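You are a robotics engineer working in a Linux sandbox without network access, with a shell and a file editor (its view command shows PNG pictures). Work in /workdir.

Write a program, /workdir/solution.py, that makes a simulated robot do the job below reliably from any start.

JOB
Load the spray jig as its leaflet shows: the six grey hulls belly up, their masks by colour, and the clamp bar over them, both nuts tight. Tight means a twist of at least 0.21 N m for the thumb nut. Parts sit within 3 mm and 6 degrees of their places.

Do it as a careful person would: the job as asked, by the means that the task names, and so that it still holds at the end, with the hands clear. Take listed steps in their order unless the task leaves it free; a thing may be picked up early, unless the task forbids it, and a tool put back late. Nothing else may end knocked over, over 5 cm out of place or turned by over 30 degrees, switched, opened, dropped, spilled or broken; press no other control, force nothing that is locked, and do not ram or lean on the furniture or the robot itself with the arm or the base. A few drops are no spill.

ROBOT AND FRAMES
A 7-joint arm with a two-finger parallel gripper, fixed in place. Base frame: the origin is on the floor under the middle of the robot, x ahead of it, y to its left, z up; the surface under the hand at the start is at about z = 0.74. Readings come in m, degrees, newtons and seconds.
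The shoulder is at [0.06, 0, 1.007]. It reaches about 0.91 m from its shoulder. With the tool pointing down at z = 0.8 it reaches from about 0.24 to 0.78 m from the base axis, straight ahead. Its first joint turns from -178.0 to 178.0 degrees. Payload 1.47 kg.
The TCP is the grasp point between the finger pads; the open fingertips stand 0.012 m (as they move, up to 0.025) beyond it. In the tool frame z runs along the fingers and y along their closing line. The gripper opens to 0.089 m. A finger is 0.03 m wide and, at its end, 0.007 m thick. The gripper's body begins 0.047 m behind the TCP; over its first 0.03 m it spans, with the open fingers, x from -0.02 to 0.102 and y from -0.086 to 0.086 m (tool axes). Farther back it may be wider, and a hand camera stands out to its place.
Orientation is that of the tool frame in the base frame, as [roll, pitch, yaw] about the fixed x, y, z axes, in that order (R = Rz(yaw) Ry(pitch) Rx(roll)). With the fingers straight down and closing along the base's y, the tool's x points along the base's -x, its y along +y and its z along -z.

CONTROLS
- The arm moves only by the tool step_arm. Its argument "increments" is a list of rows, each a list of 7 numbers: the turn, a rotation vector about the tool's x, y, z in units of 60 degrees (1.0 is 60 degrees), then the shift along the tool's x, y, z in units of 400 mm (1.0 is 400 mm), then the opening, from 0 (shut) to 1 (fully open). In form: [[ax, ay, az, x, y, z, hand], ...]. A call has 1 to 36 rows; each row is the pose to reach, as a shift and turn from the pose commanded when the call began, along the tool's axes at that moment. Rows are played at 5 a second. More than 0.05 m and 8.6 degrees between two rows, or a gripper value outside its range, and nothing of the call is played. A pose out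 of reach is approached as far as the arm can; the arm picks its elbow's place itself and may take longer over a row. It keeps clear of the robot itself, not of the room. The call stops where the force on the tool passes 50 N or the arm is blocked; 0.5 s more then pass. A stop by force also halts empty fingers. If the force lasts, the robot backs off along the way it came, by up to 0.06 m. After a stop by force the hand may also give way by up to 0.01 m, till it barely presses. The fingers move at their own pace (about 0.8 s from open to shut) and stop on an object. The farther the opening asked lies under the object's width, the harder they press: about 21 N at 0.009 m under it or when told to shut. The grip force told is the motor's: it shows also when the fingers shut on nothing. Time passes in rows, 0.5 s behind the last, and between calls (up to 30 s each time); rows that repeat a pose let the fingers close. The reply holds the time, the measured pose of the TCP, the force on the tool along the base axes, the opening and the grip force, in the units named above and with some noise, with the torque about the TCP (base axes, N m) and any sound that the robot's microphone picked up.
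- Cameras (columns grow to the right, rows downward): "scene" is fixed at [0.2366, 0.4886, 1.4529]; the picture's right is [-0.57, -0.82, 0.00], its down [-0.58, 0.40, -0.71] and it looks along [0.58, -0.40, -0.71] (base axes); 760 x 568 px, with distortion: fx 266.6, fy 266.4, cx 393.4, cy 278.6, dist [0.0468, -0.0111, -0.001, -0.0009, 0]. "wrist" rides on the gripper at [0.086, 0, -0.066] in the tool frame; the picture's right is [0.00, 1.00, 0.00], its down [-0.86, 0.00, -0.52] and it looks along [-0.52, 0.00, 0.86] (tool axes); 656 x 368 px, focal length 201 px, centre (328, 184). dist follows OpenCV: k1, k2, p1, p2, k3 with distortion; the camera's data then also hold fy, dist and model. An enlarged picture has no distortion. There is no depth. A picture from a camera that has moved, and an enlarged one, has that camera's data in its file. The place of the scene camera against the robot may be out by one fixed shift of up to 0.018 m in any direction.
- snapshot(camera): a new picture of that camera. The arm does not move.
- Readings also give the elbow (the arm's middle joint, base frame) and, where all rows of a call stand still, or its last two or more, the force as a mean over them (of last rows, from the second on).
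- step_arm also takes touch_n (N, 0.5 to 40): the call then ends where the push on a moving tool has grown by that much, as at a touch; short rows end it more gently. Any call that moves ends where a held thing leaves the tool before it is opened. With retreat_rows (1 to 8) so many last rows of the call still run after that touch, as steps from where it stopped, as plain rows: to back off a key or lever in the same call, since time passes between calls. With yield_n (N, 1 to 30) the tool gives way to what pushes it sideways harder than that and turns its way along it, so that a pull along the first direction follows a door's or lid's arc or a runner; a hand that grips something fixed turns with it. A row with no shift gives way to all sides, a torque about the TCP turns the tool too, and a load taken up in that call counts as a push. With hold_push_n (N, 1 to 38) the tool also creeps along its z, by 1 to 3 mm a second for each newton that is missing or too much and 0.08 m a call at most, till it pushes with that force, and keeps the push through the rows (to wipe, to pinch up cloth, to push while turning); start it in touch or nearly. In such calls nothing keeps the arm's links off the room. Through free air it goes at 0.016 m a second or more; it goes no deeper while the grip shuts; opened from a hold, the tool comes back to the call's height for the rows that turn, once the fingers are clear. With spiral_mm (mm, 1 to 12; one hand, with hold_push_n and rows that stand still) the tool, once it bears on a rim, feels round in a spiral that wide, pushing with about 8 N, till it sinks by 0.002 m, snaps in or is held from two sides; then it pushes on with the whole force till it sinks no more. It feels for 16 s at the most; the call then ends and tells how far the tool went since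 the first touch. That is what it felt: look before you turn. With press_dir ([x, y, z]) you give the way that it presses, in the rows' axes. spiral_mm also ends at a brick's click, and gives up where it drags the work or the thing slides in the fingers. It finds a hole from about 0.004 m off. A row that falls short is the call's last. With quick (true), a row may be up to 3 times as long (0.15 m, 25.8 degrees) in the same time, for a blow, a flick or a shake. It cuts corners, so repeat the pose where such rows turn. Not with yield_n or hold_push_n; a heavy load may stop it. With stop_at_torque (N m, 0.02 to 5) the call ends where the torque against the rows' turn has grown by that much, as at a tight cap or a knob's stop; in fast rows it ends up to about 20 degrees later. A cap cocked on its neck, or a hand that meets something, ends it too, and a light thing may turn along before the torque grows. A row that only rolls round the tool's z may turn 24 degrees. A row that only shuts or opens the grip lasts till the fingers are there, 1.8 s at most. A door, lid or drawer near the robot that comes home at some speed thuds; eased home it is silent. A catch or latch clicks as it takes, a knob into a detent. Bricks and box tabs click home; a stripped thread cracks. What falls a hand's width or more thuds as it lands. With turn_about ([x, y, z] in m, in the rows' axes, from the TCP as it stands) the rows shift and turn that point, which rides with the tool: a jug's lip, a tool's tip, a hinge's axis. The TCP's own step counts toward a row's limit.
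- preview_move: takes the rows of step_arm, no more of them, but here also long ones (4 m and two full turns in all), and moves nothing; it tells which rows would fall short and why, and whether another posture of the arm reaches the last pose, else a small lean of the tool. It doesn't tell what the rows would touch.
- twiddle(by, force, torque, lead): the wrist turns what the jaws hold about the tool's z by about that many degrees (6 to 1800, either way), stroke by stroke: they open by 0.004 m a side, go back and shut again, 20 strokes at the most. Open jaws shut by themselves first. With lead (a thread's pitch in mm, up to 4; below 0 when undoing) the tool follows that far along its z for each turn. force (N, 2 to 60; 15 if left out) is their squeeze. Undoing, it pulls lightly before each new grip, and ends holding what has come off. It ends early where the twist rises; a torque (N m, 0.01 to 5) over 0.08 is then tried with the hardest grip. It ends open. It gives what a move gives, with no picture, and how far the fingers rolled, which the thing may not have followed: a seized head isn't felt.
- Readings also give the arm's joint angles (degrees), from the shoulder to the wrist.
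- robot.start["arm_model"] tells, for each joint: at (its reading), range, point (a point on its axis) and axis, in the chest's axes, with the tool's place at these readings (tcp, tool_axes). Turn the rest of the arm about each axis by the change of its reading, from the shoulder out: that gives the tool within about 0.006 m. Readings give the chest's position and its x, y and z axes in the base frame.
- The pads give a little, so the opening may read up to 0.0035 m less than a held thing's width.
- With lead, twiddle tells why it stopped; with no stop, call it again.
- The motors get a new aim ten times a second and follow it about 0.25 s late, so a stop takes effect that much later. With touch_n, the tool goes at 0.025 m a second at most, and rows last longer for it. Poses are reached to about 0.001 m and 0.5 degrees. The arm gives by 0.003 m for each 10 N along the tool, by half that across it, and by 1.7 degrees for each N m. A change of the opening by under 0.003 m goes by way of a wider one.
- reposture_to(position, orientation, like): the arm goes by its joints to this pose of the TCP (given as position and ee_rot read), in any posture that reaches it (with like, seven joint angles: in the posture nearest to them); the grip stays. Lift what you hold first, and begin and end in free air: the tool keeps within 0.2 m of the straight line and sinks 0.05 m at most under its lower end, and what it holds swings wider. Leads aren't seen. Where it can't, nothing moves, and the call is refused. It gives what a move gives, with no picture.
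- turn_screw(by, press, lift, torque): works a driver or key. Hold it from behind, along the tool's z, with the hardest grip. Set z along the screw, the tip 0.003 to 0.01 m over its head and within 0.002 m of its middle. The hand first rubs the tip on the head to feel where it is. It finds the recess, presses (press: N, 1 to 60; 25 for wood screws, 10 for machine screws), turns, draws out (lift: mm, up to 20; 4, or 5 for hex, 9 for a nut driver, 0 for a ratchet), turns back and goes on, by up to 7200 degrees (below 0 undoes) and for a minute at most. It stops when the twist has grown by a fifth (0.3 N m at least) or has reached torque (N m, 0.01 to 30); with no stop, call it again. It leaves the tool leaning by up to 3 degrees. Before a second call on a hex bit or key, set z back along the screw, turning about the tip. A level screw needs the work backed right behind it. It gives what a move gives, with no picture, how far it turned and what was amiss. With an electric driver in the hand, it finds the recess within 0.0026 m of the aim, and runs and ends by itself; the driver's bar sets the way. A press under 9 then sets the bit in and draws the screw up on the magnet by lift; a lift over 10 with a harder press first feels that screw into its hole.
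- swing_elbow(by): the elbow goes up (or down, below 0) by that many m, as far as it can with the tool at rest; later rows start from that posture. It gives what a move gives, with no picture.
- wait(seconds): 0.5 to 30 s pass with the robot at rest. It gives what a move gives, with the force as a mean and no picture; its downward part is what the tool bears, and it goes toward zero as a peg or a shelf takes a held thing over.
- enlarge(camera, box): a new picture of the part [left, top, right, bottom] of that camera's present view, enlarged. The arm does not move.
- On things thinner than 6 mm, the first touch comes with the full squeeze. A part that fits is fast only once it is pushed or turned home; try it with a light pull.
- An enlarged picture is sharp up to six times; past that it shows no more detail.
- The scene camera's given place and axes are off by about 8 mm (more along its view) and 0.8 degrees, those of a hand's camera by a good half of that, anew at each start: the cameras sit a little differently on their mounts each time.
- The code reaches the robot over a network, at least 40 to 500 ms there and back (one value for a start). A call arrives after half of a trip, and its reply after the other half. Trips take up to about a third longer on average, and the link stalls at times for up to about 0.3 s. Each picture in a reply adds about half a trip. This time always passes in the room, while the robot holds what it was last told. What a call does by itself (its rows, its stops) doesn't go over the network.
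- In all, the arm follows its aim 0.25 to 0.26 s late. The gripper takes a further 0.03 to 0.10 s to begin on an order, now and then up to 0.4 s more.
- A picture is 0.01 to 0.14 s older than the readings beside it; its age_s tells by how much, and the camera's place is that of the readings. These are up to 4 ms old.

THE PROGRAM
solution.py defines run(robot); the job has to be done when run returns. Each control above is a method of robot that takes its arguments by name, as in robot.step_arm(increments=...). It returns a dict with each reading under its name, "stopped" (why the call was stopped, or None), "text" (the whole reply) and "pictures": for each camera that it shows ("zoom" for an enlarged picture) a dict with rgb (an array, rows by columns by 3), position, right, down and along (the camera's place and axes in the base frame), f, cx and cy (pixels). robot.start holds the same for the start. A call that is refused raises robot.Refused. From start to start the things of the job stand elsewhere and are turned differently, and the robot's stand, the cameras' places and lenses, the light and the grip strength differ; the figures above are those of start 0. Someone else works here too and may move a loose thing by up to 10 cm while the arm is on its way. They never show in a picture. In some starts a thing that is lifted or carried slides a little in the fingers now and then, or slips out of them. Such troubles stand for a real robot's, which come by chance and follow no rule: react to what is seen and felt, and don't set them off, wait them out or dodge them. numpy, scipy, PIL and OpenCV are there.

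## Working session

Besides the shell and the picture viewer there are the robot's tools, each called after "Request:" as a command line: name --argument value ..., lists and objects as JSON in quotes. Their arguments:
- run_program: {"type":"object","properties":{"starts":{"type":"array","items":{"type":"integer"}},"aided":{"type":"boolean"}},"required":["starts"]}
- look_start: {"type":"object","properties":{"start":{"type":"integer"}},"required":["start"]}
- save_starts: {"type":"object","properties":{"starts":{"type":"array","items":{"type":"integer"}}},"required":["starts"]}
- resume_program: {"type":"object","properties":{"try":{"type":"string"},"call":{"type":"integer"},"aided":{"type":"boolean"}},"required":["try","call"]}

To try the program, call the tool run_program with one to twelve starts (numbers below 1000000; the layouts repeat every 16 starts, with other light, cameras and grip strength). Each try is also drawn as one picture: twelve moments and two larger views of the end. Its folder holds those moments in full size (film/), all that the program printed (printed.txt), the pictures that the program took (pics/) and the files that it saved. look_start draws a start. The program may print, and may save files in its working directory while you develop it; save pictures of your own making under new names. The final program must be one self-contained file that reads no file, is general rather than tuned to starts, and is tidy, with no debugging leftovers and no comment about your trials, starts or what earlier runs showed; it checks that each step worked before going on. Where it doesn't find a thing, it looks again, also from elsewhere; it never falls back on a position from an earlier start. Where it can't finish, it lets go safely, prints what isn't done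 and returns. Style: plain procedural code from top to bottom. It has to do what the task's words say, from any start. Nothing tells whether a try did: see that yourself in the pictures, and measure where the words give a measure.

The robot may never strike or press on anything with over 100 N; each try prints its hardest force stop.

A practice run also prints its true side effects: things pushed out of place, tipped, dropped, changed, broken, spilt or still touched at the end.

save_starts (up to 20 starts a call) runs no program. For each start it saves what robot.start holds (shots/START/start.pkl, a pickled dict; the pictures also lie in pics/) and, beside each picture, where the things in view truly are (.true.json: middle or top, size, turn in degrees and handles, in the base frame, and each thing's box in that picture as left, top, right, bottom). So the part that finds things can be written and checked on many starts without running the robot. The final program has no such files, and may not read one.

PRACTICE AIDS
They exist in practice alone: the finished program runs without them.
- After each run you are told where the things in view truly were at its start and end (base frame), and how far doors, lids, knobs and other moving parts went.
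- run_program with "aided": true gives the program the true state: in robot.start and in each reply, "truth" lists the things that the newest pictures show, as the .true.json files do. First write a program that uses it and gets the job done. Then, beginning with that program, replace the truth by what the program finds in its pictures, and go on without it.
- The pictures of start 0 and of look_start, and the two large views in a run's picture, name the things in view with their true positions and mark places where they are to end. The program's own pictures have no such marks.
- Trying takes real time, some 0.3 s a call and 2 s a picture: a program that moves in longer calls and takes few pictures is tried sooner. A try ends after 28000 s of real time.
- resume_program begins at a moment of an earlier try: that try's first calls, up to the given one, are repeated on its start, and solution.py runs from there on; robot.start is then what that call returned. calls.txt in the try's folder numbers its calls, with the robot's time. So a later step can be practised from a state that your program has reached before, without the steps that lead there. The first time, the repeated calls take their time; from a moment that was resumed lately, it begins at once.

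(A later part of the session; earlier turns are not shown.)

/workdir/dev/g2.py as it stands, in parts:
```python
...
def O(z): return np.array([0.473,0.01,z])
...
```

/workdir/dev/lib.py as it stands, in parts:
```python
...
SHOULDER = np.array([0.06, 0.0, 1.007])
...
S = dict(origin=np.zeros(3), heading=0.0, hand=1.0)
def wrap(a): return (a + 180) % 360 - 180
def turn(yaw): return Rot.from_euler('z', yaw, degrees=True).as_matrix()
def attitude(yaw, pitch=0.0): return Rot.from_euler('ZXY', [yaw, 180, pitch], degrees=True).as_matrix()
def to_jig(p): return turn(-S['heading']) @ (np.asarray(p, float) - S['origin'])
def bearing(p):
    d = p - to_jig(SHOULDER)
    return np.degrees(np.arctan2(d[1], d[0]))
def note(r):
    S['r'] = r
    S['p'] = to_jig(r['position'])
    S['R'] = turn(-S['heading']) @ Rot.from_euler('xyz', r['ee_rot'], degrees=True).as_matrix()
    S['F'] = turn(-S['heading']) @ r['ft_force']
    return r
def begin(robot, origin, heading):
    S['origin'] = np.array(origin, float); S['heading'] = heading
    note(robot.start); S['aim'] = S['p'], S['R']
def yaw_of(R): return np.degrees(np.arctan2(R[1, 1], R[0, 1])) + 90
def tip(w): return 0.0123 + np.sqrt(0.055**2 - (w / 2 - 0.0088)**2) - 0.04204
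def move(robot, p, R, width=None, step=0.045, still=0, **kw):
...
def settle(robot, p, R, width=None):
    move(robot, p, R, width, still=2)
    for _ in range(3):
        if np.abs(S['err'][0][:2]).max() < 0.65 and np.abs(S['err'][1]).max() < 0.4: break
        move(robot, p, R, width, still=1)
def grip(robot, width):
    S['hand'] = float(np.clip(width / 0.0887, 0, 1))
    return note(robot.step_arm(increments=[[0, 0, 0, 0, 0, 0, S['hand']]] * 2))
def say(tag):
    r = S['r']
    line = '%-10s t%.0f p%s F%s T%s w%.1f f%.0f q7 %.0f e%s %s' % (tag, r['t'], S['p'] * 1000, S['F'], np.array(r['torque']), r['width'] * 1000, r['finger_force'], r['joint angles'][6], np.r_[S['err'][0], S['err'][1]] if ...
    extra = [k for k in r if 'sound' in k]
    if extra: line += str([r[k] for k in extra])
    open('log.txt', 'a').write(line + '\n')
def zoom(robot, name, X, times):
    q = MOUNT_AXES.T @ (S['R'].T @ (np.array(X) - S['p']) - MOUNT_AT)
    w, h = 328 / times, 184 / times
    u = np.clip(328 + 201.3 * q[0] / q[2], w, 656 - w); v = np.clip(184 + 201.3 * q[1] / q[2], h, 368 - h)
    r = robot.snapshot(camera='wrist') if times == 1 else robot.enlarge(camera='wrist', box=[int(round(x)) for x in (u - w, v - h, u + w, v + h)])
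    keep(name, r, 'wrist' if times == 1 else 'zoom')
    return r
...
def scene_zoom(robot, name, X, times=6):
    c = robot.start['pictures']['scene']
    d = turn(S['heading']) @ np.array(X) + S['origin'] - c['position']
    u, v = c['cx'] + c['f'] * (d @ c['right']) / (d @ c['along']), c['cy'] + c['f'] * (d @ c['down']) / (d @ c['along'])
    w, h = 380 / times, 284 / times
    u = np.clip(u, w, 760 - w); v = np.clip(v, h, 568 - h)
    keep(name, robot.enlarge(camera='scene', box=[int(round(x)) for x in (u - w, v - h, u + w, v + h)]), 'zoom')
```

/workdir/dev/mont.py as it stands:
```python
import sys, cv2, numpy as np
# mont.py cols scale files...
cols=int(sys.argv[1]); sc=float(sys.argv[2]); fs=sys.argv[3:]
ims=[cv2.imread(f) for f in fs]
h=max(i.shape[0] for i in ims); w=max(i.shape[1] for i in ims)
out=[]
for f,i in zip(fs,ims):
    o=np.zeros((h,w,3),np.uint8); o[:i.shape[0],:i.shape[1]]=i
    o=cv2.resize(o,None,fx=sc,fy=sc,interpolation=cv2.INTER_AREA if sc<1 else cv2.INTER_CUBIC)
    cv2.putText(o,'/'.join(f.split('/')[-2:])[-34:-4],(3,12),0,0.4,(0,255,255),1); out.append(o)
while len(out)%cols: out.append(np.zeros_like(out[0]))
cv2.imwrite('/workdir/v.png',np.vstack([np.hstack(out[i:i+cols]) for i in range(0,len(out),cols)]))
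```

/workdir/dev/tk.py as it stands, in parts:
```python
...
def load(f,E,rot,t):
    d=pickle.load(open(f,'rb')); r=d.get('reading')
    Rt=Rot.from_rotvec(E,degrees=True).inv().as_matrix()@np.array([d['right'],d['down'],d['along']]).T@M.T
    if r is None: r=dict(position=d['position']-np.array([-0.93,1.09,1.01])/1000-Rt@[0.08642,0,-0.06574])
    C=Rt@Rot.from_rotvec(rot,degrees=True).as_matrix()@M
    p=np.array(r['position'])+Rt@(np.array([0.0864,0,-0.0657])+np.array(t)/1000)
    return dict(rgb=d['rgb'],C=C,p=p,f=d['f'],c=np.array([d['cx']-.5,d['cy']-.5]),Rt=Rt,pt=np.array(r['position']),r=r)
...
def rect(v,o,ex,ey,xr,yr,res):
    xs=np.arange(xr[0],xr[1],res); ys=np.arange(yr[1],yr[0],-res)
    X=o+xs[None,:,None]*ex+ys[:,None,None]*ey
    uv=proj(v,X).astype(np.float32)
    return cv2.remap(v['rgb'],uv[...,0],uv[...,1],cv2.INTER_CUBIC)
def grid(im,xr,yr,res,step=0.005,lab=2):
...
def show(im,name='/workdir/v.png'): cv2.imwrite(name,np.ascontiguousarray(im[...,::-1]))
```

```bash
cd /workdir/runs/009_start1; ls -l --time-style=full-iso *.pkl | awk '{print $7,$9}' | sort | cut -c1-8,19- | awk 'NR%8==1'; head -30 calls.txt | cut -c1-200; grep -c . calls.txt; grep -n -i "limit\|blocked" calls.txt | cut -c1-200
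```

```text
06:04:26 hull0_hover.pkl
06:05:22 hull1_abovew.pkl
06:06:26 hull3_lift.pkl
06:07:45 hull4_placed.pkl
06:08:59 mask0_above.pkl
06:09:59 mask2_hover.pkl
06:11:02 mask3_abovew.pkl
06:12:06 mask5_lift.pkl
06:13:11 sleeve0_placed.pkl
06:14:08 bar_above.pkl
06:14:48 washer1_hover.pkl
06:15:30 nut0_abovew.pkl
06:23:56 nut0_s3.pkl
06:29:41 nut1_s1.pkl
1 1.0 s step_arm
2 2.1 s step_arm
3 5.5 s step_arm
4 7.0 s step_arm
5 7.2 s enlarge
6 9.6 s step_arm
7 11.1 s step_arm
8 12.7 s step_arm
9 12.8 s enlarge
10 14.1 s step_arm
11 17.4 s step_arm
12 18.9 s step_arm
13 20.0 s step_arm
14 21.1 s step_arm
15 21.3 s enlarge
16 21.7 s snapshot
17 23.4 s step_arm
18 24.7 s step_arm
19 25.8 s step_arm
20 26.0 s enlarge
21 27.0 s step_arm
22 28.1 s step_arm
23 31.6 s step_arm
24 33.1 s step_arm
25 34.2 s step_arm
26 34.4 s enlarge
27 36.9 s step_arm
28 38.4 s step_arm
29 39.9 s step_arm
30 40.1 s enlarge
432
```

```bash
cd /workdir/runs; ls -ld --time-style=full-iso 006_start*/above.pkl | awk '{print $7,$9}' | cut -c1-8,19- | sort; cd 009_start1; python ../../dev/mont.py 3 0.8 hull0_hover.png hull0_lift.png hull0_above.png hull0_abovew.png hull0_placed.png hull5_hover.png mask0_hover.png mask0_above.png mask0_placed.png mask2_hover.png mask2_above.png mask2_placed.png mask3_above.png mask3_placed.png mask5_hover.png
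```

```text
05:50:41 006_start17/above.pkl
05:50:42 006_start0/above.pkl
05:50:50 006_start3/above.pkl
05:50:52 006_start5/above.pkl
05:51:20 006_start11/above.pkl
05:51:25 006_start13/above.pkl
05:51:29 006_start2/above.pkl
05:51:32 006_start33/above.pkl
05:52:00 006_start6/above.pkl
05:52:08 006_start8/above.pkl
05:52:09 006_start1000/above.pkl
05:52:10 006_start54321/above.pkl
```

View /workdir/v.png

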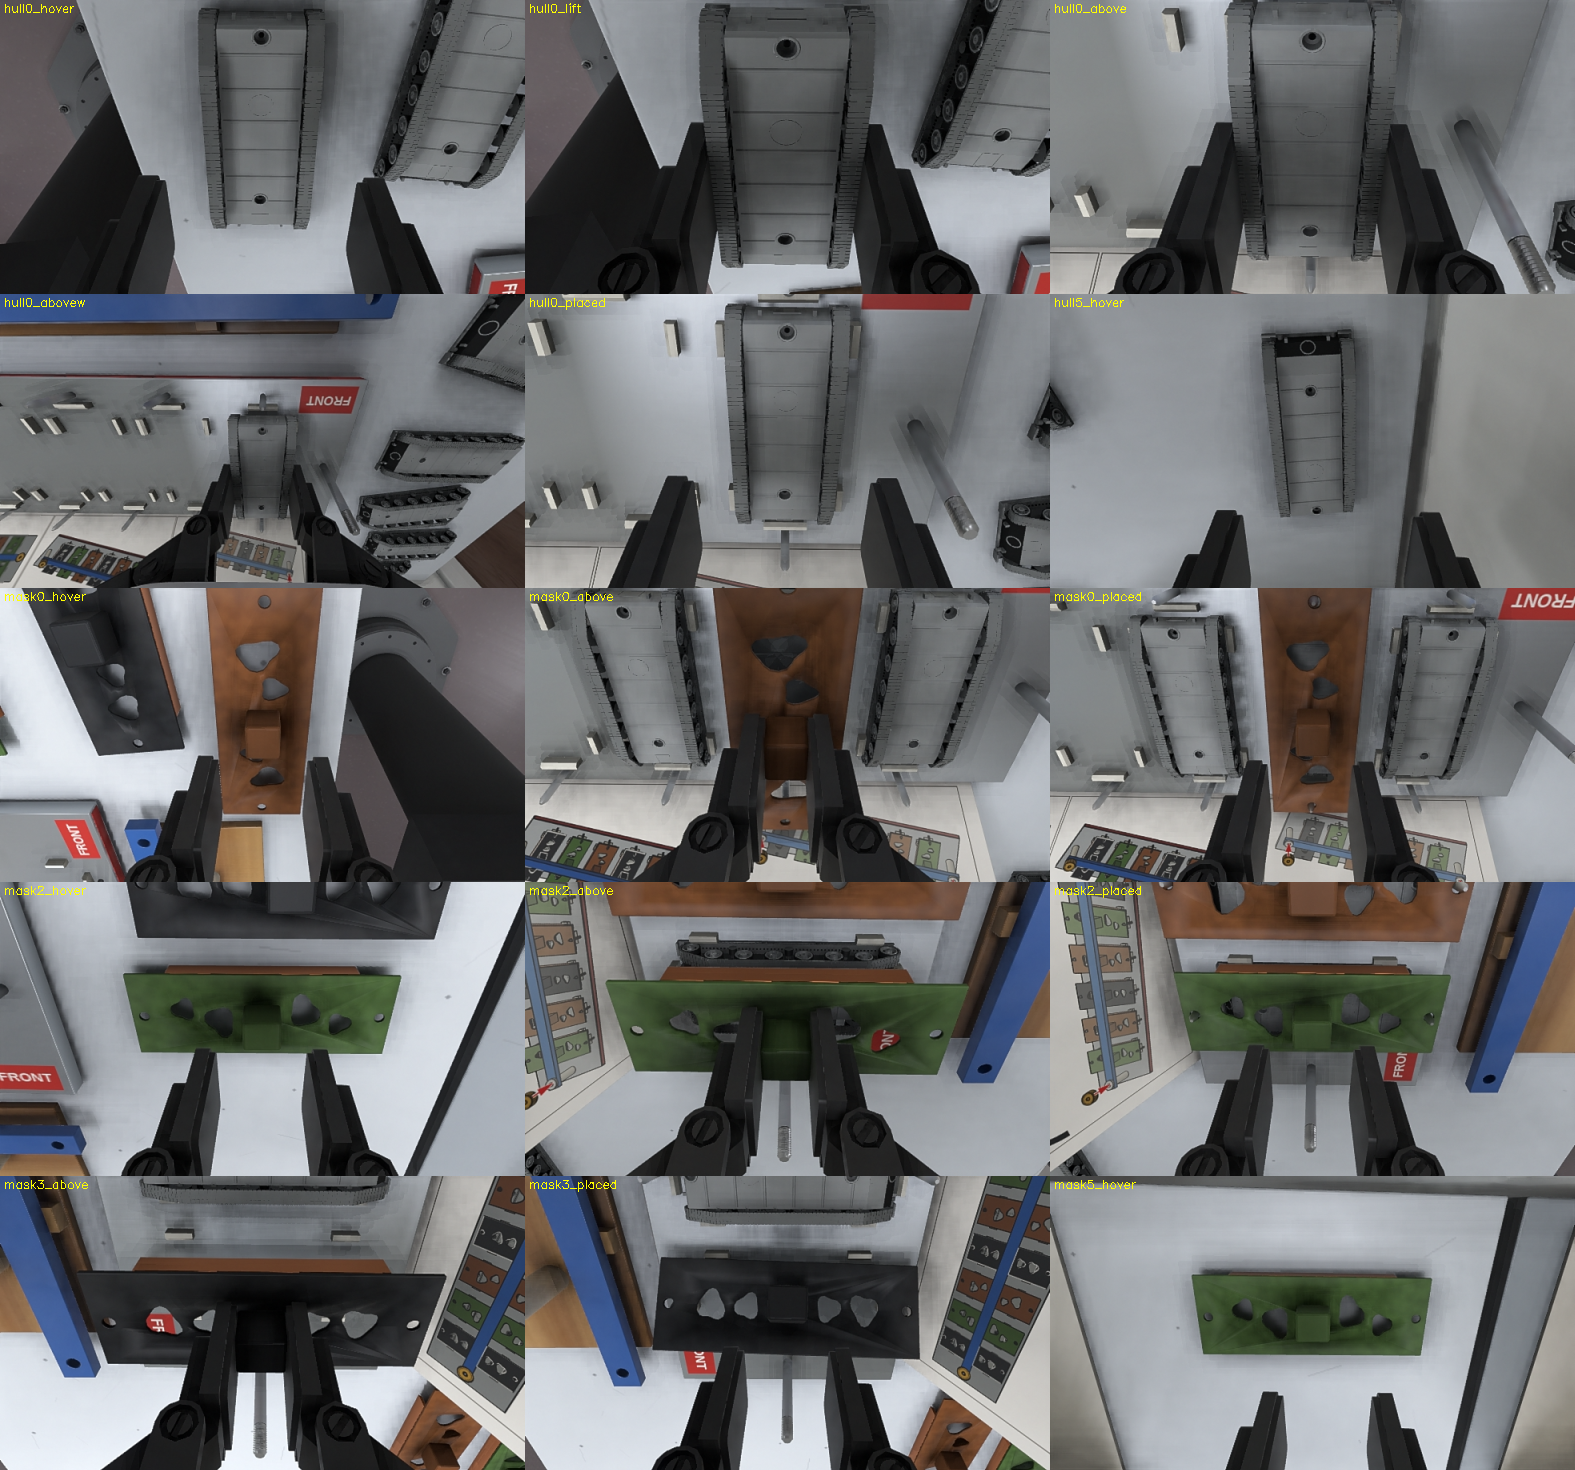

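```bash
cd /workdir/runs/009_start1; python ../../dev/mont.py 4 0.6 sleeve0_hover.png sleeve0_lift.png sleeve0_above.png sleeve0_placed.png bar_hover.png bar_above.png bar_abovew.png bar_placed.png washer0_hover.png washer0_lift.png washer0_above.png washer0_placed.png nut0_hover.png nut0_lift.png nut0_above.png nut0_t0.png nut0_t3.png nut1_above.png nut1_t0.png nut1_t3.png; cp /workdir/v.png /workdir/v1.png; python ../../dev/mont.py 3 0.7 nut0_s0.png nut1_s0.png nut1_s3.png; grep -A22 "^twiddle" log.txt | grep -v -E "^(chest|elbow|t:|posi|ee_|ft_|mean|torque|width|finger_f|joint a|stops)" | cut -c1-400 | tail -12
```

```text
twiddle    t939 p[211.5   0.1 839.8] F[ 1.3 -0.3 -0.3] T[-0.03  0.01 -0.03] w42.0 f0 q7 175 e[-0.6  -0.4  -0.51  0.1   0.    0.1 ] 
fingers rolled: 900.0
strokes: 6
['stopped', 'text', 't', 'position', 'ee_rot', 'ft_force', 'mean force', 'torque', 'width', 'finger_force', 'joint angles', 'elbow', 'chest position', 'chest axes', 'stops so far', 'fingers rolled', 'strokes', 'truth', 'pictures']
twiddle    t1000 p[211.4  -0.3 840.2] F[ 0.7 -0.2 -0.8] T[ 0.   -0.01  0.01] w42.0 f0 q7 176 e[-0.6  -0.4  -0.51  0.1   0.    0.1 ] 
fingers rolled: 900.0
strokes: 6
['stopped', 'text', 't', 'position', 'ee_rot', 'ft_force', 'mean force', 'torque', 'width', 'finger_force', 'joint angles', 'elbow', 'chest position', 'chest axes', 'stops so far', 'fingers rolled', 'strokes', 'truth', 'pictures']
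twiddle    t1060 p[211.3   0.2 842.5] F[-0.4  0.5 -0.1] T[ 0.01  0.01 -0.05] w42.0 f0 q7 176 e[-0.6  -0.4  -0.51  0.1   0.    0.1 ] 
fingers rolled: 900.0
strokes: 6
['stopped', 'text', 't', 'position', 'ee_rot', 'ft_force', 'mean force', 'torque', 'width', 'finger_force', 'joint angles', 'elbow', 'chest position', 'chest axes', 'stops so far', 'fingers rolled', 'strokes', 'truth', 'pictures']
```

View /workdir/v1.png

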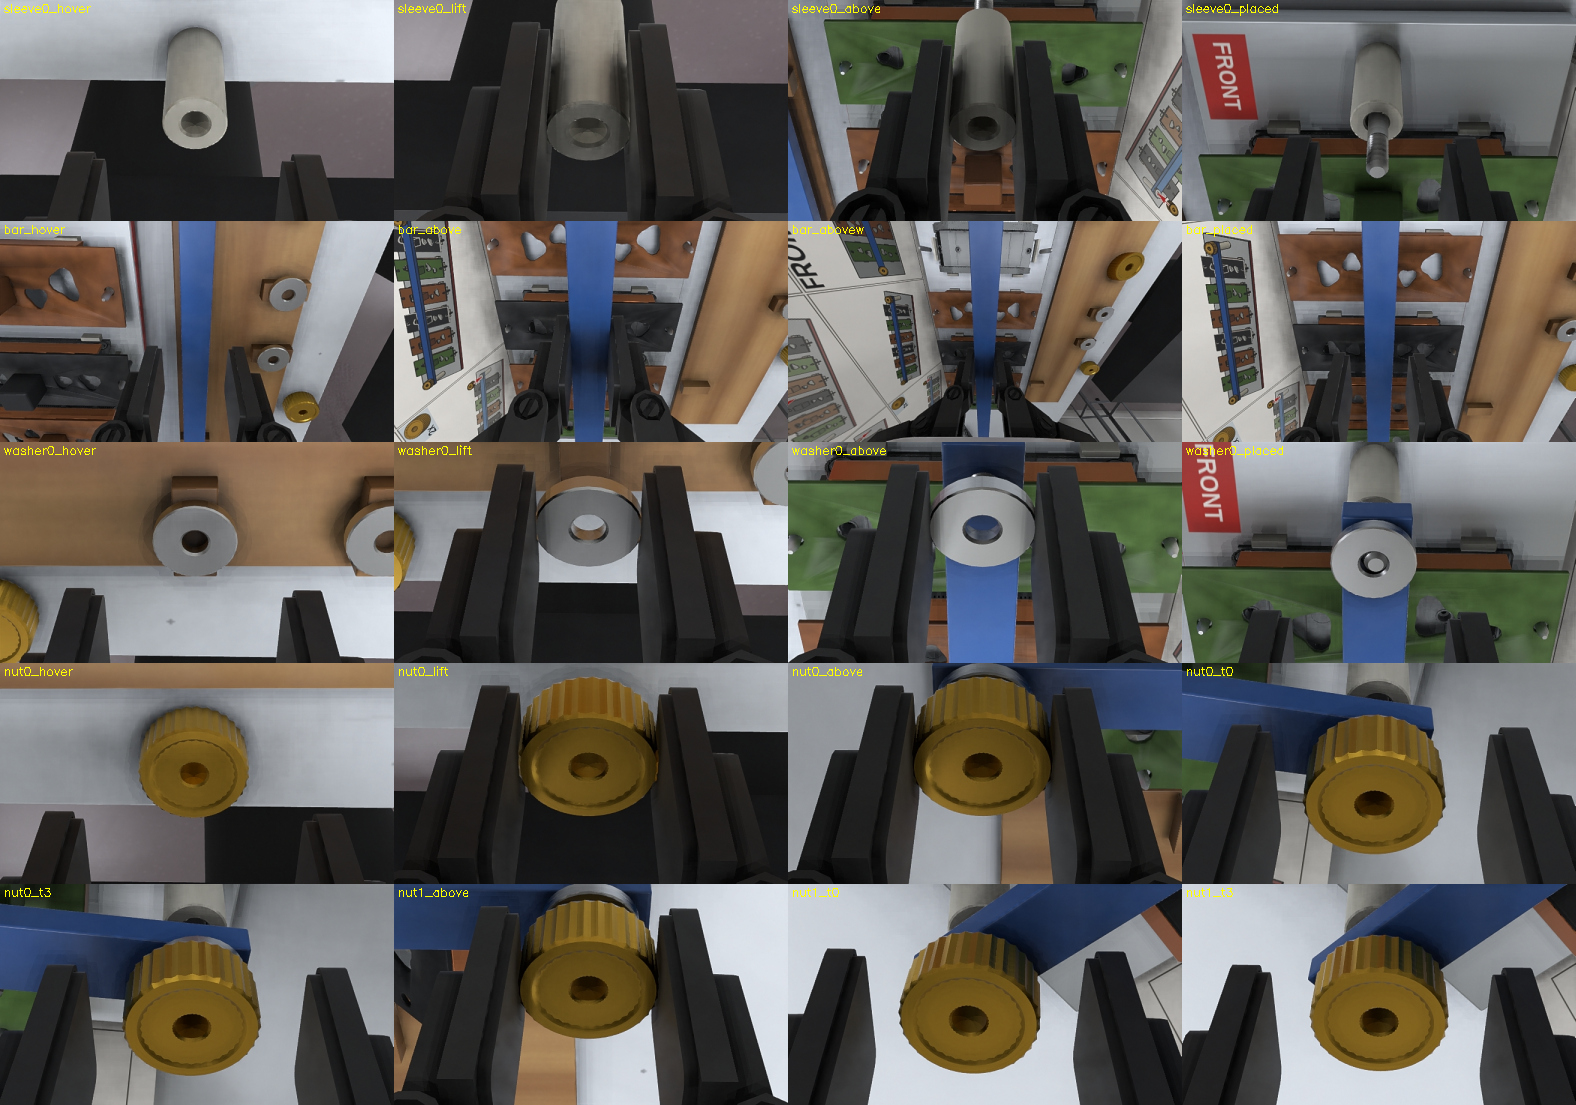

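View /workdir/v.png

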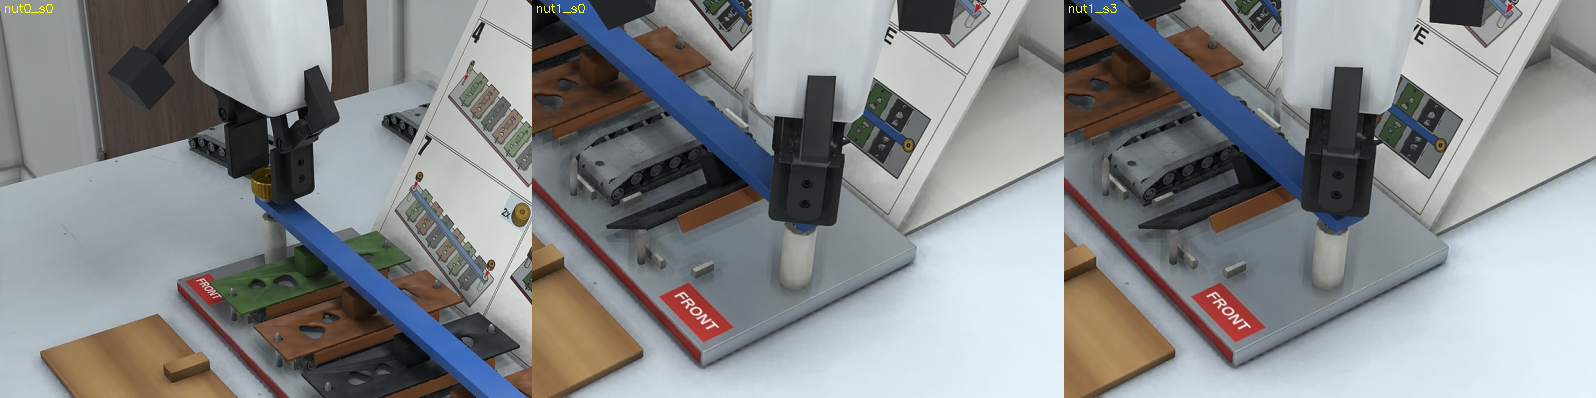

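```bash
cd /workdir/runs; sed -n 29,100p 008_start1/log.txt | awk 'NR%1==0' | cut -c1-62 | sed 's/  */ /g' | paste - - ; cd 009_start1; python - <<'E'
import pickle,glob
L=[]
for f in glob.glob('*_hover.pkl')+glob.glob('*_above.pkl'):
    r=pickle.load(open(f,'rb'))['reading']; L.append((r['t'],f[:-4],[round(x) for x in r['joint angles']],round(r['elbow'][2],2)))
print(' '.join(str(x[1:]).replace(' ','') for x in sorted(L)))
E
```

```text
x 0.20 | 0.0 0.0 0.0 | 0.0 0.0 0.0 | 35.0 2.5 -20.1 	x 0.40 | 0.0 0.0 0.0 | 0.0 0.0 0.0 | 35.0 2.5 -20.1 
x 0.60 | 0.0 0.0 0.0 | 0.0 0.0 0.0 | 35.0 2.5 -20.1 	x 0.80 | 0.0 0.0 0.0 | 0.0 0.0 0.0 | 35.0 2.5 -20.1 
x 1.00 | 0.8 0.5 0.1 | 0.0 0.0 0.0 | 34.9 2.6 -20.1 	x 1.20 | 0.7 0.5 0.1 | 0.0 0.0 0.0 | 34.9 2.6 -20.1 
x 1.40 | 0.7 0.5 0.1 | 0.0 0.0 0.0 | 34.9 2.6 -20.1 	x 1.60 | 0.7 0.5 0.1 | 0.0 0.0 0.0 | 34.9 2.6 -20.1 
x 1.80 | 0.7 0.5 0.1 | 0.0 0.0 0.0 | 34.9 2.6 -20.1 	x 2.00 | 1.4 -0.4 0.2 | 0.0 0.0 0.0 | 35.0 2.8 -20.1 
x 2.20 | 1.4 -0.4 0.2 | 0.0 0.0 0.0 | 35.0 2.7 -20.1 	x 2.40 | 2.3 0.4 0.2 | 0.0 0.0 0.0 | 34.9 2.9 -20.1 
x 2.20 | 2.3 0.3 0.1 | 0.0 0.0 0.0 | 34.9 2.9 -20.1 	x 2.00 | 1.4 -0.4 -0.0 | 0.0 0.0 0.0 | 35.0 2.7 -20.1 
x 1.80 | 1.4 -0.3 0.1 | 0.0 0.0 0.0 | 35.0 2.7 -20.1 	x 1.60 | 1.4 -0.3 -0.0 | 0.0 0.0 0.0 | 35.0 2.7 -20.1 
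x 1.40 | 1.4 -0.3 -0.0 | 0.0 0.0 0.0 | 35.0 2.7 -20.1 	x 1.20 | 1.4 -0.3 -0.0 | 0.0 0.0 0.0 | 35.0 2.7 -20.1 
x 1.00 | 1.4 -0.3 -0.0 | 0.0 0.0 0.0 | 35.0 2.7 -20.1 	x 0.80 | -0.2 -0.1 0.1 | 0.0 0.0 0.0 | 35.0 2.5 -20.1 
x 0.60 | -0.2 -0.1 0.1 | 0.0 0.0 0.0 | 35.0 2.5 -20.1 	x 0.40 | -0.2 -0.1 0.1 | 0.0 0.0 0.0 | 35.0 2.5 -20.1 
x 0.20 | -0.2 -0.1 0.1 | 0.0 0.0 0.0 | 35.0 2.5 -20.1 	x 0.00 | -0.2 -0.1 0.1 | 0.0 0.0 0.0 | 35.0 2.5 -20.1 
y 0.20 | 0.0 0.0 0.0 | 0.0 0.0 0.0 | 35.0 2.5 -20.1 	y 0.40 | 0.0 0.0 0.0 | 0.0 0.0 0.0 | 35.0 2.5 -20.1 
y 0.60 | 0.0 0.0 0.0 | 0.0 0.0 0.0 | 35.0 2.5 -20.1 	y 0.80 | -0.3 1.0 0.1 | 0.0 0.0 0.0 | 34.9 2.4 -20.1 
y 1.00 | -0.2 0.9 0.0 | 0.0 0.0 0.0 | 34.9 2.4 -20.1 	y 1.20 | 0.5 1.5 0.2 | 0.0 0.0 0.0 | 34.9 2.5 -20.1 
y 1.40 | 0.4 1.4 0.2 | 0.0 0.0 0.0 | 34.9 2.5 -20.1 	y 1.60 | 0.4 1.4 0.2 | 0.0 0.0 0.0 | 34.9 2.5 -20.1 
y 1.80 | 0.4 1.4 0.2 | 0.0 0.0 0.0 | 34.9 2.5 -20.1 	y 2.00 | 0.4 1.4 0.2 | 0.0 0.0 0.0 | 34.9 2.5 -20.1 
y 2.20 | 0.8 2.9 -0.1 | 0.0 0.0 0.0 | 34.7 2.5 -20.2 	y 2.40 | 0.8 2.8 -0.1 | 0.0 0.0 0.0 | 34.8 2.5 -20.2 
y 2.20 | 0.7 2.8 -0.1 | 0.0 0.0 0.0 | 34.8 2.5 -20.2 	y 2.00 | 0.7 2.8 -0.1 | 0.0 0.0 0.0 | 34.8 2.5 -20.2 
y 1.80 | 0.7 2.8 -0.1 | 0.0 0.0 0.0 | 34.8 2.5 -20.2 	y 1.60 | -0.1 2.0 -0.1 | 0.0 0.0 0.0 | 34.8 2.3 -20.2 
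y 1.40 | 0.0 2.0 -0.1 | 0.0 0.0 0.0 | 34.8 2.3 -20.2 	y 1.20 | 0.6 1.3 -0.2 | 0.0 0.0 0.0 | 34.8 2.5 -20.1 
y 1.00 | -0.4 0.5 0.0 | 0.0 0.0 0.0 | 34.9 2.4 -20.1 	y 0.80 | -0.4 0.6 0.0 | 0.0 0.0 0.0 | 34.9 2.4 -20.1 
y 0.60 | 0.2 -0.3 -0.0 | 0.0 0.0 0.0 | 34.9 2.5 -20.0 	y 0.40 | 0.2 -0.2 0.1 | 0.0 0.0 0.0 | 34.9 2.5 -20.0 
y 0.20 | 0.2 -0.2 0.1 | 0.0 0.0 0.0 | 34.9 2.5 -20.0 	y 0.00 | 0.2 -0.2 0.1 | 0.0 0.0 0.0 | 34.9 2.5 -20.0 
z 0.50 | 0.0 0.0 0.0 | 0.0 0.0 0.0 | 34.9 2.5 -20.0 	z 1.00 | 0.3 -0.2 1.1 | 0.0 0.0 0.0 | 34.9 2.7 -20.0 
z 1.50 | 0.3 0.1 2.4 | 0.0 0.0 0.0 | 34.9 2.9 -20.0 	z 2.00 | -0.4 0.8 2.2 | 0.0 0.0 0.0 | 34.8 2.7 -20.0 
z 2.50 | -0.3 0.7 2.2 | 0.0 0.0 0.0 | 34.9 2.7 -20.0 	z 3.00 | -0.1 0.9 3.4 | 0.0 0.0 0.0 | 34.8 2.8 -20.0 
z 3.50 | -0.4 0.8 4.3 | 0.0 0.0 0.0 | 34.8 3.0 -20.0 	z 4.00 | -0.4 0.8 4.2 | 0.0 0.0 0.0 | 34.8 3.0 -20.0 
z 4.50 | -0.4 0.8 4.2 | 0.0 0.0 0.0 | 34.8 3.0 -20.0 	z 5.00 | -0.4 0.7 5.2 | 0.0 0.0 0.0 | 34.8 3.1 -20.0 
z 5.50 | 0.3 -0.0 5.5 | 0.0 0.0 0.0 | 34.9 3.2 -19.9 	z 6.00 | 0.1 -0.1 6.6 | 0.0 0.0 0.0 | 34.8 3.4 -19.9 
z 6.50 | 0.1 -0.2 6.4 | 0.0 0.0 0.0 | 34.8 3.4 -19.9 	z 7.00 | 0.1 -0.1 6.5 | 0.0 0.0 0.0 | 34.8 3.4 -19.9 
z 7.50 | 0.1 -0.1 7.2 | 0.0 0.0 0.0 | 34.8 3.5 -19.9 	z 8.00 | 0.1 -0.0 7.2 | 0.0 0.0 0.0 | 34.8 3.5 -19.9 
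z 7.50 | 0.1 -0.0 7.2 | 0.0 0.0 0.0 | 34.8 3.5 -19.9 	z 7.00 | 0.1 -0.1 7.2 | 0.0 0.0 0.0 | 34.8 3.5 -19.9 
z 6.50 | 0.2 -0.0 6.2 | 0.0 0.0 0.0 | 34.8 3.3 -19.9 	z 6.00 | 0.2 -0.0 6.3 | 0.0 0.0 0.0 | 34.8 3.4 -19.9 
z 5.50 | -0.2 0.6 5.3 | 0.0 0.0 0.0 | 34.8 3.1 -19.9 	z 5.00 | -0.1 0.6 5.4 | 0.0 0.0 0.0 | 34.8 3.1 -19.9 
z 4.50 | -0.4 0.9 4.1 | 0.0 0.0 0.0 | 34.8 2.9 -19.9 	z 4.00 | -0.4 0.9 4.2 | 0.0 0.0 0.0 | 34.8 3.0 -19.9 
('hull0_hover',[74,5,-21,141,3,34,-31],1.29) ('hull0_above',[59,16,-36,133,16,35,-169],1.28) ('hull1_hover',[76,17,-30,127,13,39,-39],1.28) ('hull1_above',[49,12,-34,138,12,33,-174],1.29) ('hull2_hover',[65,25,-27,115,16,44,-61],1.25) ('hull2_above',[12,8,-6,140,2,32,-176],1.29) ('hull3_hover',[28,32,7,101,-5,48,-63],1.23) ('hull3_above',[74,35,-77,137,50,47,141],1.24) ('hull4_hover',[53,50,-29,75,26,62,-76],1.16) ('hull4_above',[62,32,-73,136,46,44,135],1.25) ('hull5_hover',[46,58,-31,55,26,67,-70],1.13) ('hull5_above',[28,17,-47,134,22,36,-36],1.28) ('mask0_hover',[10,-7,-61,149,-11,36,50],1.3) ('mask0_above',[114,-39,-98,134,-51,53,-129],1.23) ('mask1_hover',[16,22,-63,131,29,43,17],1.27) ('mask1_above',[105,-33,-98,136,-46,49,-141],1.25) ('mask2_hover',[98,-28,-133,116,-28,47,-21],1.25) ('mask2_above',[86,22,-64,131,30,43,90],1.27) ('mask3_hover',[114,-35,-144,102,-25,52,-21],1.22) ('mask3_above',[102,-16,-122,134,-22,40,-94],1.28) ('mask4_hover',[124,-44,-144,86,-28,59,-9],1.18) ('mask4_above',[112,-10,-116,139,-16,37,-81],1.29) ('mask5_hover',[125,-51,-142,73,-32,59,-16],1.16) ('mask5_above',[96,-17,-108,137,-26,41,-83],1.28) ('sleeve0_hover',[14,-49,-29,177,-28,52,12],1.24) ('sleeve0_above',[58,9,-30,126,7,46,-67],1.29) ('sleeve1_hover',[19,-24,-49,158,-27,42,-7],1.29) ('sleeve1_above',[14,8,-41,128,7,46,59],1.29) ('bar_hover',[26,-16,-27,160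,-13,35,100],1.3) ('bar_above',[30,1,-28,139,1,40,90],1.3) ('washer0_hover',[34,-31,-32,170,-25,40,25],1.28) ('washer0_above',[65,13,-37,127,11,44,-70],1.28) ('washer1_hover',[29,-34,-40,169,-32,42,18],1.27) ('washer1_above',[23,14,-50,128,15,44,53],1.28) ('nut0_hover',[46,-34,-30,174,-26,39,41],1.28) ('nut0_above',[59,12,-31,127,8,43,22],1.28) ('nut1_hover',[2,-25,-21,168,-15,36,-5],1.29) ('nut1_above',[5,10,-32,129,8,43,-32],1.29)
```

```bash
cd /workdir/dev; cat > w1.py <<'E'
from g2 import *
ims=[]
for f,xr,yr in (('009_start1/hull5_hover',(-0.43,-0.23),(0.14,0.34)),('009_start1/mask5_hover',(0.25,0.45),(0.14,0.34)),('004_start1/hulls',(-0.5,-0.1),(-0.06,0.34)),('004_start1/masks',(0.18,0.58),(-0.06,0.34))):
    res=(xr[1]-xr[0])/400
    ims.append(grid(rect(L(f),O(0.74),ex,ey,xr,yr,res),xr,yr,res,0.02,2)[:398,:398])
show(np.hstack(ims))
E
python w1.py; cd ..; python dev/mont.py 2 1 shots/1/pics/000_scene.png shots/7/pics/000_scene.png shots/4/pics/000_scene.png shots/10/pics/000_scene.png; cp v.png v1.png; cd dev; python w1.py
```

```text
(no output)
```

View /workdir/v.png

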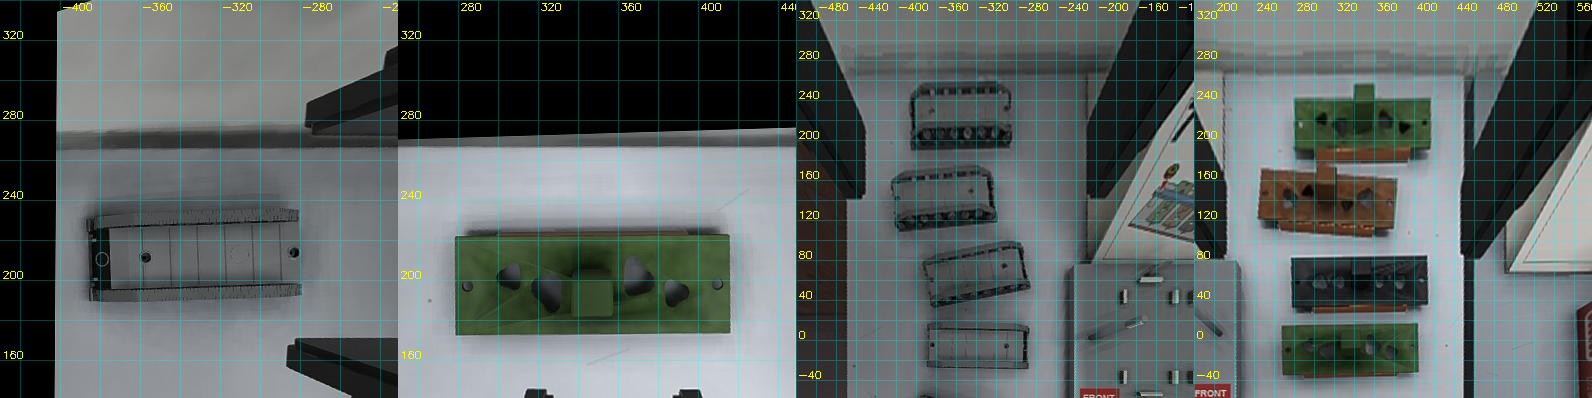

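View /workdir/v1.png

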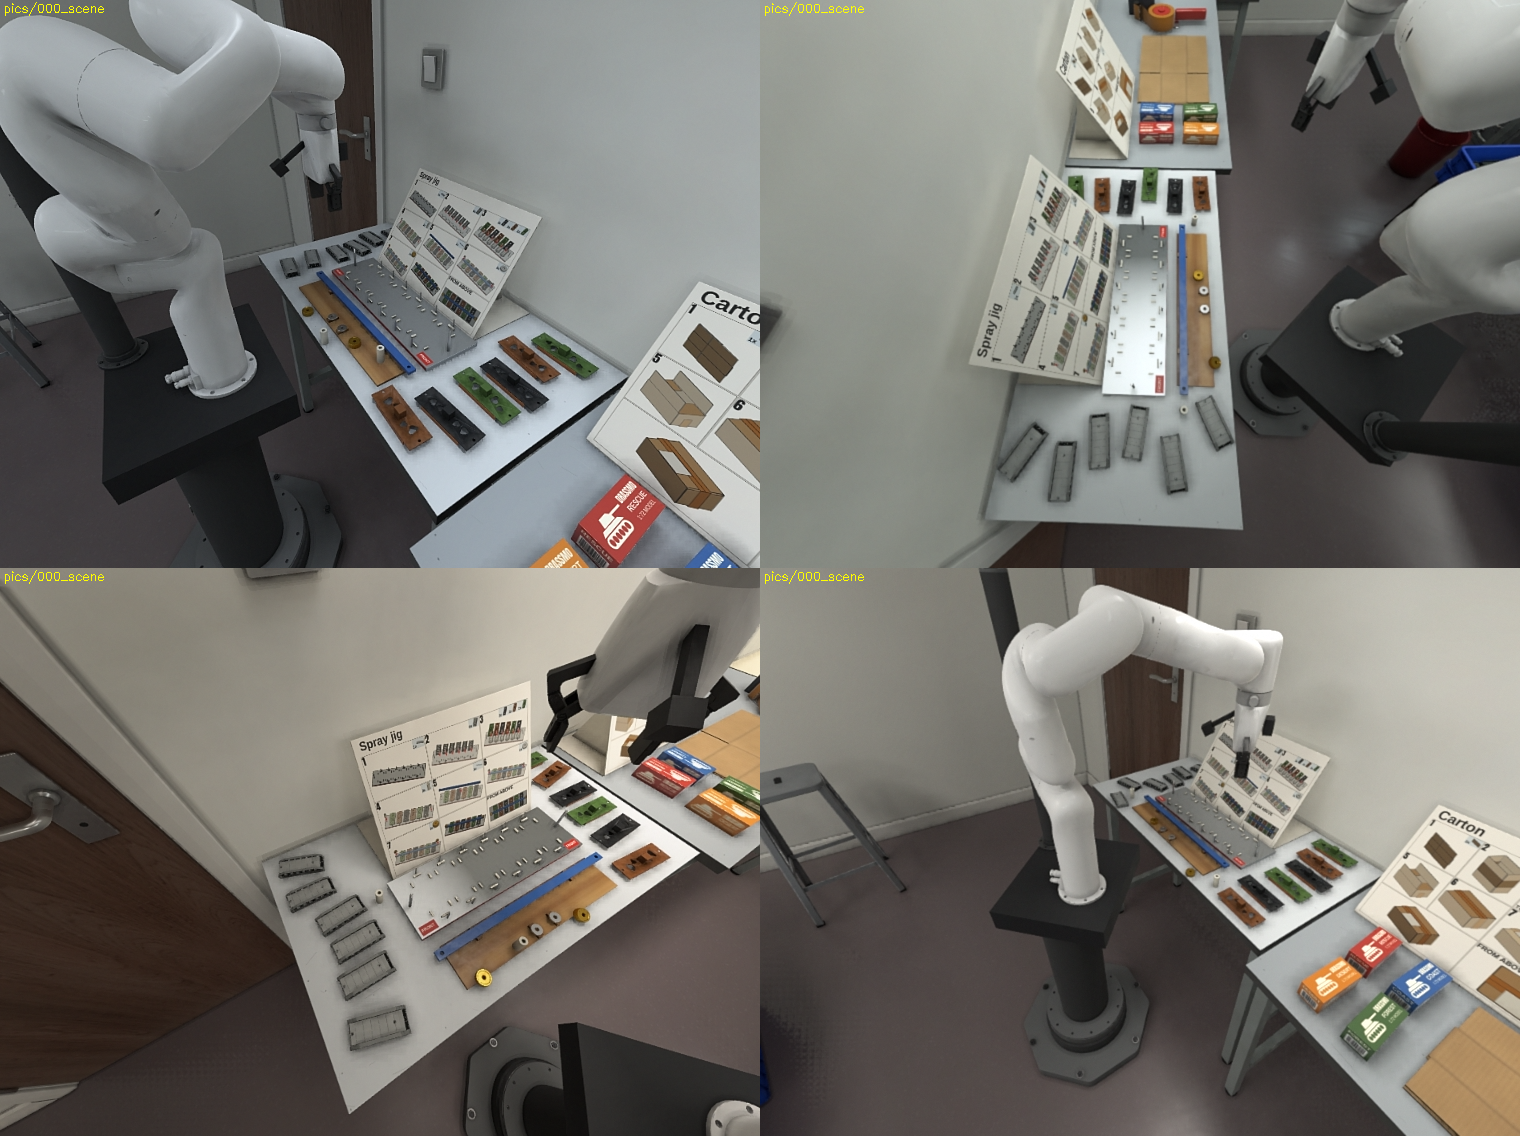

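```bash
cd /workdir; cat > dev/e2.py <<'E'

def J(x, y): return to_jig([x, y, 0])[:2]
def log(*a): open('log.txt', 'a').write(' '.join(map(str, a)) + '\n')
def carry(robot, p, R, z=0.86):
    move(robot, [*S['aim'][0][:2], z], S['aim'][1])
    if S['p'][1] > 0: move(robot, [S['p'][0], -0.02, z], S['aim'][1])
    if p[1] > 0.01: move(robot, [p[0], -0.02, z], R)
    move(robot, [p[0], p[1], z], R)
def things(r, name):
    return sorted([(*J(*t['centre'][:2]), wrap(t['yaw'] - S['heading']), t['centre'][2], t['tilt']) for t in r['truth'] if name in t['name']], key=lambda t: t[1])
def pick(robot, name, xy, yaw, ztip, w, wopen, times=2.5, kind=None):
    R = attitude(yaw); z = ztip + tip(w)
    carry(robot, xy, R)
    settle(robot, [*xy, z + 0.04], R, wopen); say(name + ' hover')
    r = zoom(robot, name + '_hover', [*xy, ztip + 0.01], times)
    move(robot, [*xy, z], R, touch_n=4); say('down')
    grip(robot, 0); say('grip')
    move(robot, [*xy, z + 0.02], R, step=0.01, still=1)
def place(robot, name, xy, yaw, zabove, zend, w, wopen, times=2.5, push=5, let=True):
    R = attitude(yaw)
    carry(robot, xy, R)
    settle(robot, [*xy, zabove + tip(w)], R); say(name + ' above')
    zoom(robot, name + '_above', S['p'] + [0, 0, -0.015] + R[:, 0] * (0.012 if times < 3 else 0), times)
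    move(robot, [*xy, zend + tip(w) - 0.003], R, step=0.004, touch_n=push); say('down')
    log('   gap %.1f' % ((S['p'][2] - zend - tip(w)) * 1000))
    if not let: return
    grip(robot, wopen)
    move(robot, S['p'] + [0, 0, 0.04], R, still=1)
    zoom(robot, name + '_placed', [*xy, zend + 0.01], times)
def spin(robot, deg, rows, **kw):
    p, R = S['aim']
    r = note(robot.step_arm(increments=[[0, 0, deg / 60 * (k + 1) / rows, 0, 0, 0, S['hand']] for k in range(rows)], **kw))
    S['aim'] = S['p'], attitude(yaw_of(S['R']))
    return r
def nuts(robot):
    move(robot, [-0.1, -0.12, 0.95], attitude(150))
    for i, (x, y, z) in enumerate([(0.266,-0.025,0.74),(0.339,-0.1433,0.746)]):
        pick(robot, 'sleeve%d' % i, J(x, y), 90, z + 0.022, 0.016, 0.034, 5)
        move(robot, S['p'] + [0, 0, 0.08], S['aim'][1])
        X = (-0.212, 0.212)[i]
        move(robot, [X, 0, 0.88], attitude((180, 0)[i]))
        place(robot, 'sleeve%d' % i, (X, 0), (180, 0)[i], 0.815 + 0.022, 0.752 + 0.022, 0.016, 0.03, 4)
    a, b = J(0.3639, 0.2201), J(0.3702, -0.203)
    pick(robot, 'bar', (a + b) / 2, np.degrees(np.arctan2(*(b - a)[::-1])), 0.7505, 0.018, 0.032, 2)
    move(robot, [0, -0.1, 0.86], attitude(0)); move(robot, [0, 0, 0.86], attitude(0), still=1)
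    zoom(robot, 'bar_far', [-0.2, 0, 0.83], 6); scene_zoom(robot, 'bar_s', [0.2, 0, 0.82])
    place(robot, 'bar', (0, 0), 0, 0.816 - 0.0035, 0.789 - 0.0035, 0.018, 0.028, 2)
    for i, (x, y) in enumerate([(0.3128,0.033),(0.3135,-0.0168)]):
        pick(robot, 'washer%d' % i, J(x, y), 90, 0.7525, 0.022, 0.034, 5)
        place(robot, 'washer%d' % i, ((-0.212, 0.212)[i], 0), (180, 0)[i], 0.816, 0.7965, 0.022, 0.03, 5)
    for i, (x, y, z) in enumerate([(0.275,0.095,0.74),(0.3163,-0.0723,0.746)]):
        pick(robot, 'nut%d' % i, J(x, y), 90, z + 0.003, 0.028, 0.042, 5)
        X = (-0.212, 0.212)[i]; b = bearing(np.array([X, 0, 0]))
        carry(robot, (X, 0), attitude(b))
        place(robot, 'nut%d' % i, (X, 0), b + 132, 0.818, 0.804, 0.028, 0.04, 5, let=False)
        for k in range(16):
            r = spin(robot, 264, 11, hold_push_n=3, stop_at_torque=0.08); say('turn%d' % k)
            if k == 0 or r['stopped']: log(r['text'].replace('\n', '; ')[:700])
            if r['stopped']: break
            z = S['p'][2]
            grip(robot, 0.036)
            spin(robot, -264, 11)
            move(robot, [X, 0, z + 0.0005], attitude(b + 132))
            if k % 4 == 0: zoom(robot, 'nut%d_k%d' % (i, k), [X, 0, 0.812], 5)
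            grip(robot, 0.024)
        if i == 0:
            r = note(robot.twiddle(by=120, force=15, torque=0.3, lead=1.0)); say('twiddle'); log(r['text'].replace('\n', '; '))
        else:
            grip(robot, 0.036); move(robot, [X, 0, S['p'][2]], attitude(b + 30)); grip(robot, 0)
            for k in range(10):
                r = spin(robot, 6, 3, stop_at_torque=0.3); say('slow')
                if abs(r['torque'][2]) > 0.3 or r['stopped']: log(r['text'].replace('\n', '; ')); break
            grip(robot, 0.04)
        S['aim'] = S['p'], S['R']; S['hand'] = 0.45
        zoom(robot, 'nut%d_end' % i, [X, 0, 0.812], 5)
        move(robot, S['p'] + [0, 0, 0.05], S['R'])
    move(robot, [0, -0.05, 1.0], attitude(90, 20))
    zoom(robot, 'end', [0, 0, 0.8], 1)
    c = robot.start['pictures']['scene']; p = np.array([0.27, -0.17, 0.95]); d = to_jig(c['position']) - p
    a = np.degrees(np.arctan2(d[1], d[0]))
    for k, (yaw, w) in enumerate(((a + 90, 0.03), (a + 180, 0.0), (a + 180, 0.03), (a + 180, 0.055), (a + 180, 0.088))):
        move(robot, p, attitude(yaw), w, still=2); scene_zoom(robot, 'hand%d' % k, p + [0, 0, 0.1], 2.5)
def far(robot, mode):
    N = [-0.16, -0.096, -0.032, 0.032, 0.096, 0.16]
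    move(robot, [-0.1, -0.15, 1.05], attitude(150 if mode else 200))
    move(robot, [-0.33, -0.08, 0.98], attitude(90, 35), still=1)
    H = things(zoom(robot, 'left', S['p'], 1), 'hull'); log(np.array(H))
    for i in range(6):
        x, y, a = H[i][:3]
        if y > 0.11:
            R = attitude(105, 45) if mode != 1 else turn(10) @ Rot.from_euler('x', 40, degrees=True).as_matrix() @ attitude(180)
            low = R[:, 2] * tip(0) + (-R[:, 0] * 0.013 if mode != 1 else -np.sign(R[2, 1]) * R[:, 1] * 0.006)
            p = np.array([x, y, 0.7542]) - low
            move(robot, [*S['aim'][0][:2], 0.86], S['aim'][1]); move(robot, [x, -0.05, 0.86], R, 0)
            settle(robot, p + [0, 0, 0.03], R); say('draghover')
            T = things(zoom(robot, 'drag%d_a' % i, [x, y, 0.755], 1), 'hull'); log(np.array(T))
            move(robot, p - [0, 0, 0.006], R, touch_n=3); say('touch'); log('  dz', (S['p'] - p)[2] * 1000)
            zoom(robot, 'drag%d_b' % i, [x, y, 0.755], 2); scene_zoom(robot, 'drag%d_s' % i, [x, y, 0.77])
            q = np.array([-0.34, 0.0, 0]) - [x, y, 0] + S['p']
            if mode == 2:
                move(robot, S['p'] + [0, 0, 0.001], R); move(robot, q + [0, 0, 0.001], R, step=0.012, still=1)
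            else:
                move(robot, q, R, step=0.012, hold_push_n=4, press_dir=[float(v) for v in R.T @ [0, 0, -1]])
                S['aim'] = S['p'], R
            say('dragged')
            move(robot, S['p'] + [0, 0, 0.06], R, still=1)
            T = things(zoom(robot, 'drag%d_c' % i, [x, y, 0.755], 1), 'hull'); log(np.array(T))
            T = [t for t in T if t[0] < -0.24]
            x, y, a = T[0][:3]
            if y > 0.11: continue
        yaw = a if abs(a) > 90 else a + 180
        pick(robot, 'hull%d' % i, (x, y), yaw, 0.7445, 0.041, 0.054)
        place(robot, 'hull%d' % i, (N[i], 0), 90 if abs(a) > 90 else -90, 0.7565 + 0.012, 0.7565, 0.041, 0.05)
        if i == 2:
            log(S['r']['joint angles'], S['r']['elbow'], S['r']['t'])
            move(robot, [-0.3, -0.1, 0.86], attitude(160), still=1)
            log(S['r']['joint angles'], S['r']['elbow'], S['r']['t'])
            r = note(robot.swing_elbow(by=0.1)); log(r['joint angles'], r['elbow'], r['t'], r['stopped'], S['p'])
    move(robot, [*S['aim'][0][:2], 0.9], S['aim'][1])
    move(robot, [0.33, -0.08, 0.98], attitude(90, 35), still=1)
    Ms = things(zoom(robot, 'right', S['p'], 1), 'mask'); log(np.array(Ms))
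    for i in (0, 1):
        x, y, a = Ms[-1 - i][:3]
        yaw = 90 + (a + 90) % 180 - 90; th = (45, 35)[i]
        R = attitude(yaw, th)
        p = np.array([x, y, 0.7525]) - R[:, 2] * tip(0.018) + R[:, 0] * 0.015 - turn(yaw)[:, 0] * (0.002, 0.004)[i]
        move(robot, [x, -0.05, 0.88], R, 0.034)
        settle(robot, p + [0, 0, 0.04], R); say('fetchhover')
        zoom(robot, 'fetch%d_a' % i, [x, y, 0.755], 2)
        move(robot, p, R, touch_n=4); say('down'); grip(robot, 0); say('grip')
        scene_zoom(robot, 'fetch%d_s' % i, [x, y, 0.77])
        move(robot, p + [0, 0, 0.05], R, step=0.015, still=1); zoom(robot, 'fetch%d_b' % i, S['p'], 2)
        move(robot, [x, -0.05, 0.88], R)
        p = p - [x, y, 0]; Q = turn(90 - yaw + 90); p = Q @ p + [N[2 + i], 0, 0.021]; R = Q @ R
        move(robot, [p[0], -0.02, 0.88], R)
        settle(robot, p + [0, 0, 0.012], R); say('above'); zoom(robot, 'fetch%d_c' % i, S['p'], 2)
        move(robot, p - [0, 0, 0.003], R, step=0.004, touch_n=5); say('down'); log('  gap', (S['p'] - p)[2] * 1000)
        grip(robot, 0.03); move(robot, p + [0, 0, 0.06], R, still=1); zoom(robot, 'fetch%d_d' % i, S['p'], 2)
        move(robot, [p[0], -0.05, 0.88], R)
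def run(robot):
    j = [t for t in robot.start['truth'] if t['name'] == 'spray jig'][0]
    begin(robot, [*j['centre'][:2], 0], j['yaw'])
    sh = to_jig(SHOULDER)
    if j['yaw'] == -90: nuts(robot)
    else: far(robot, 0 if sh[0] < -0.03 else 1 if sh[1] < -0.5 else 2)
E
cat dev/lib.py dev/e2.py > solution.py
```

```text
(no output)
```

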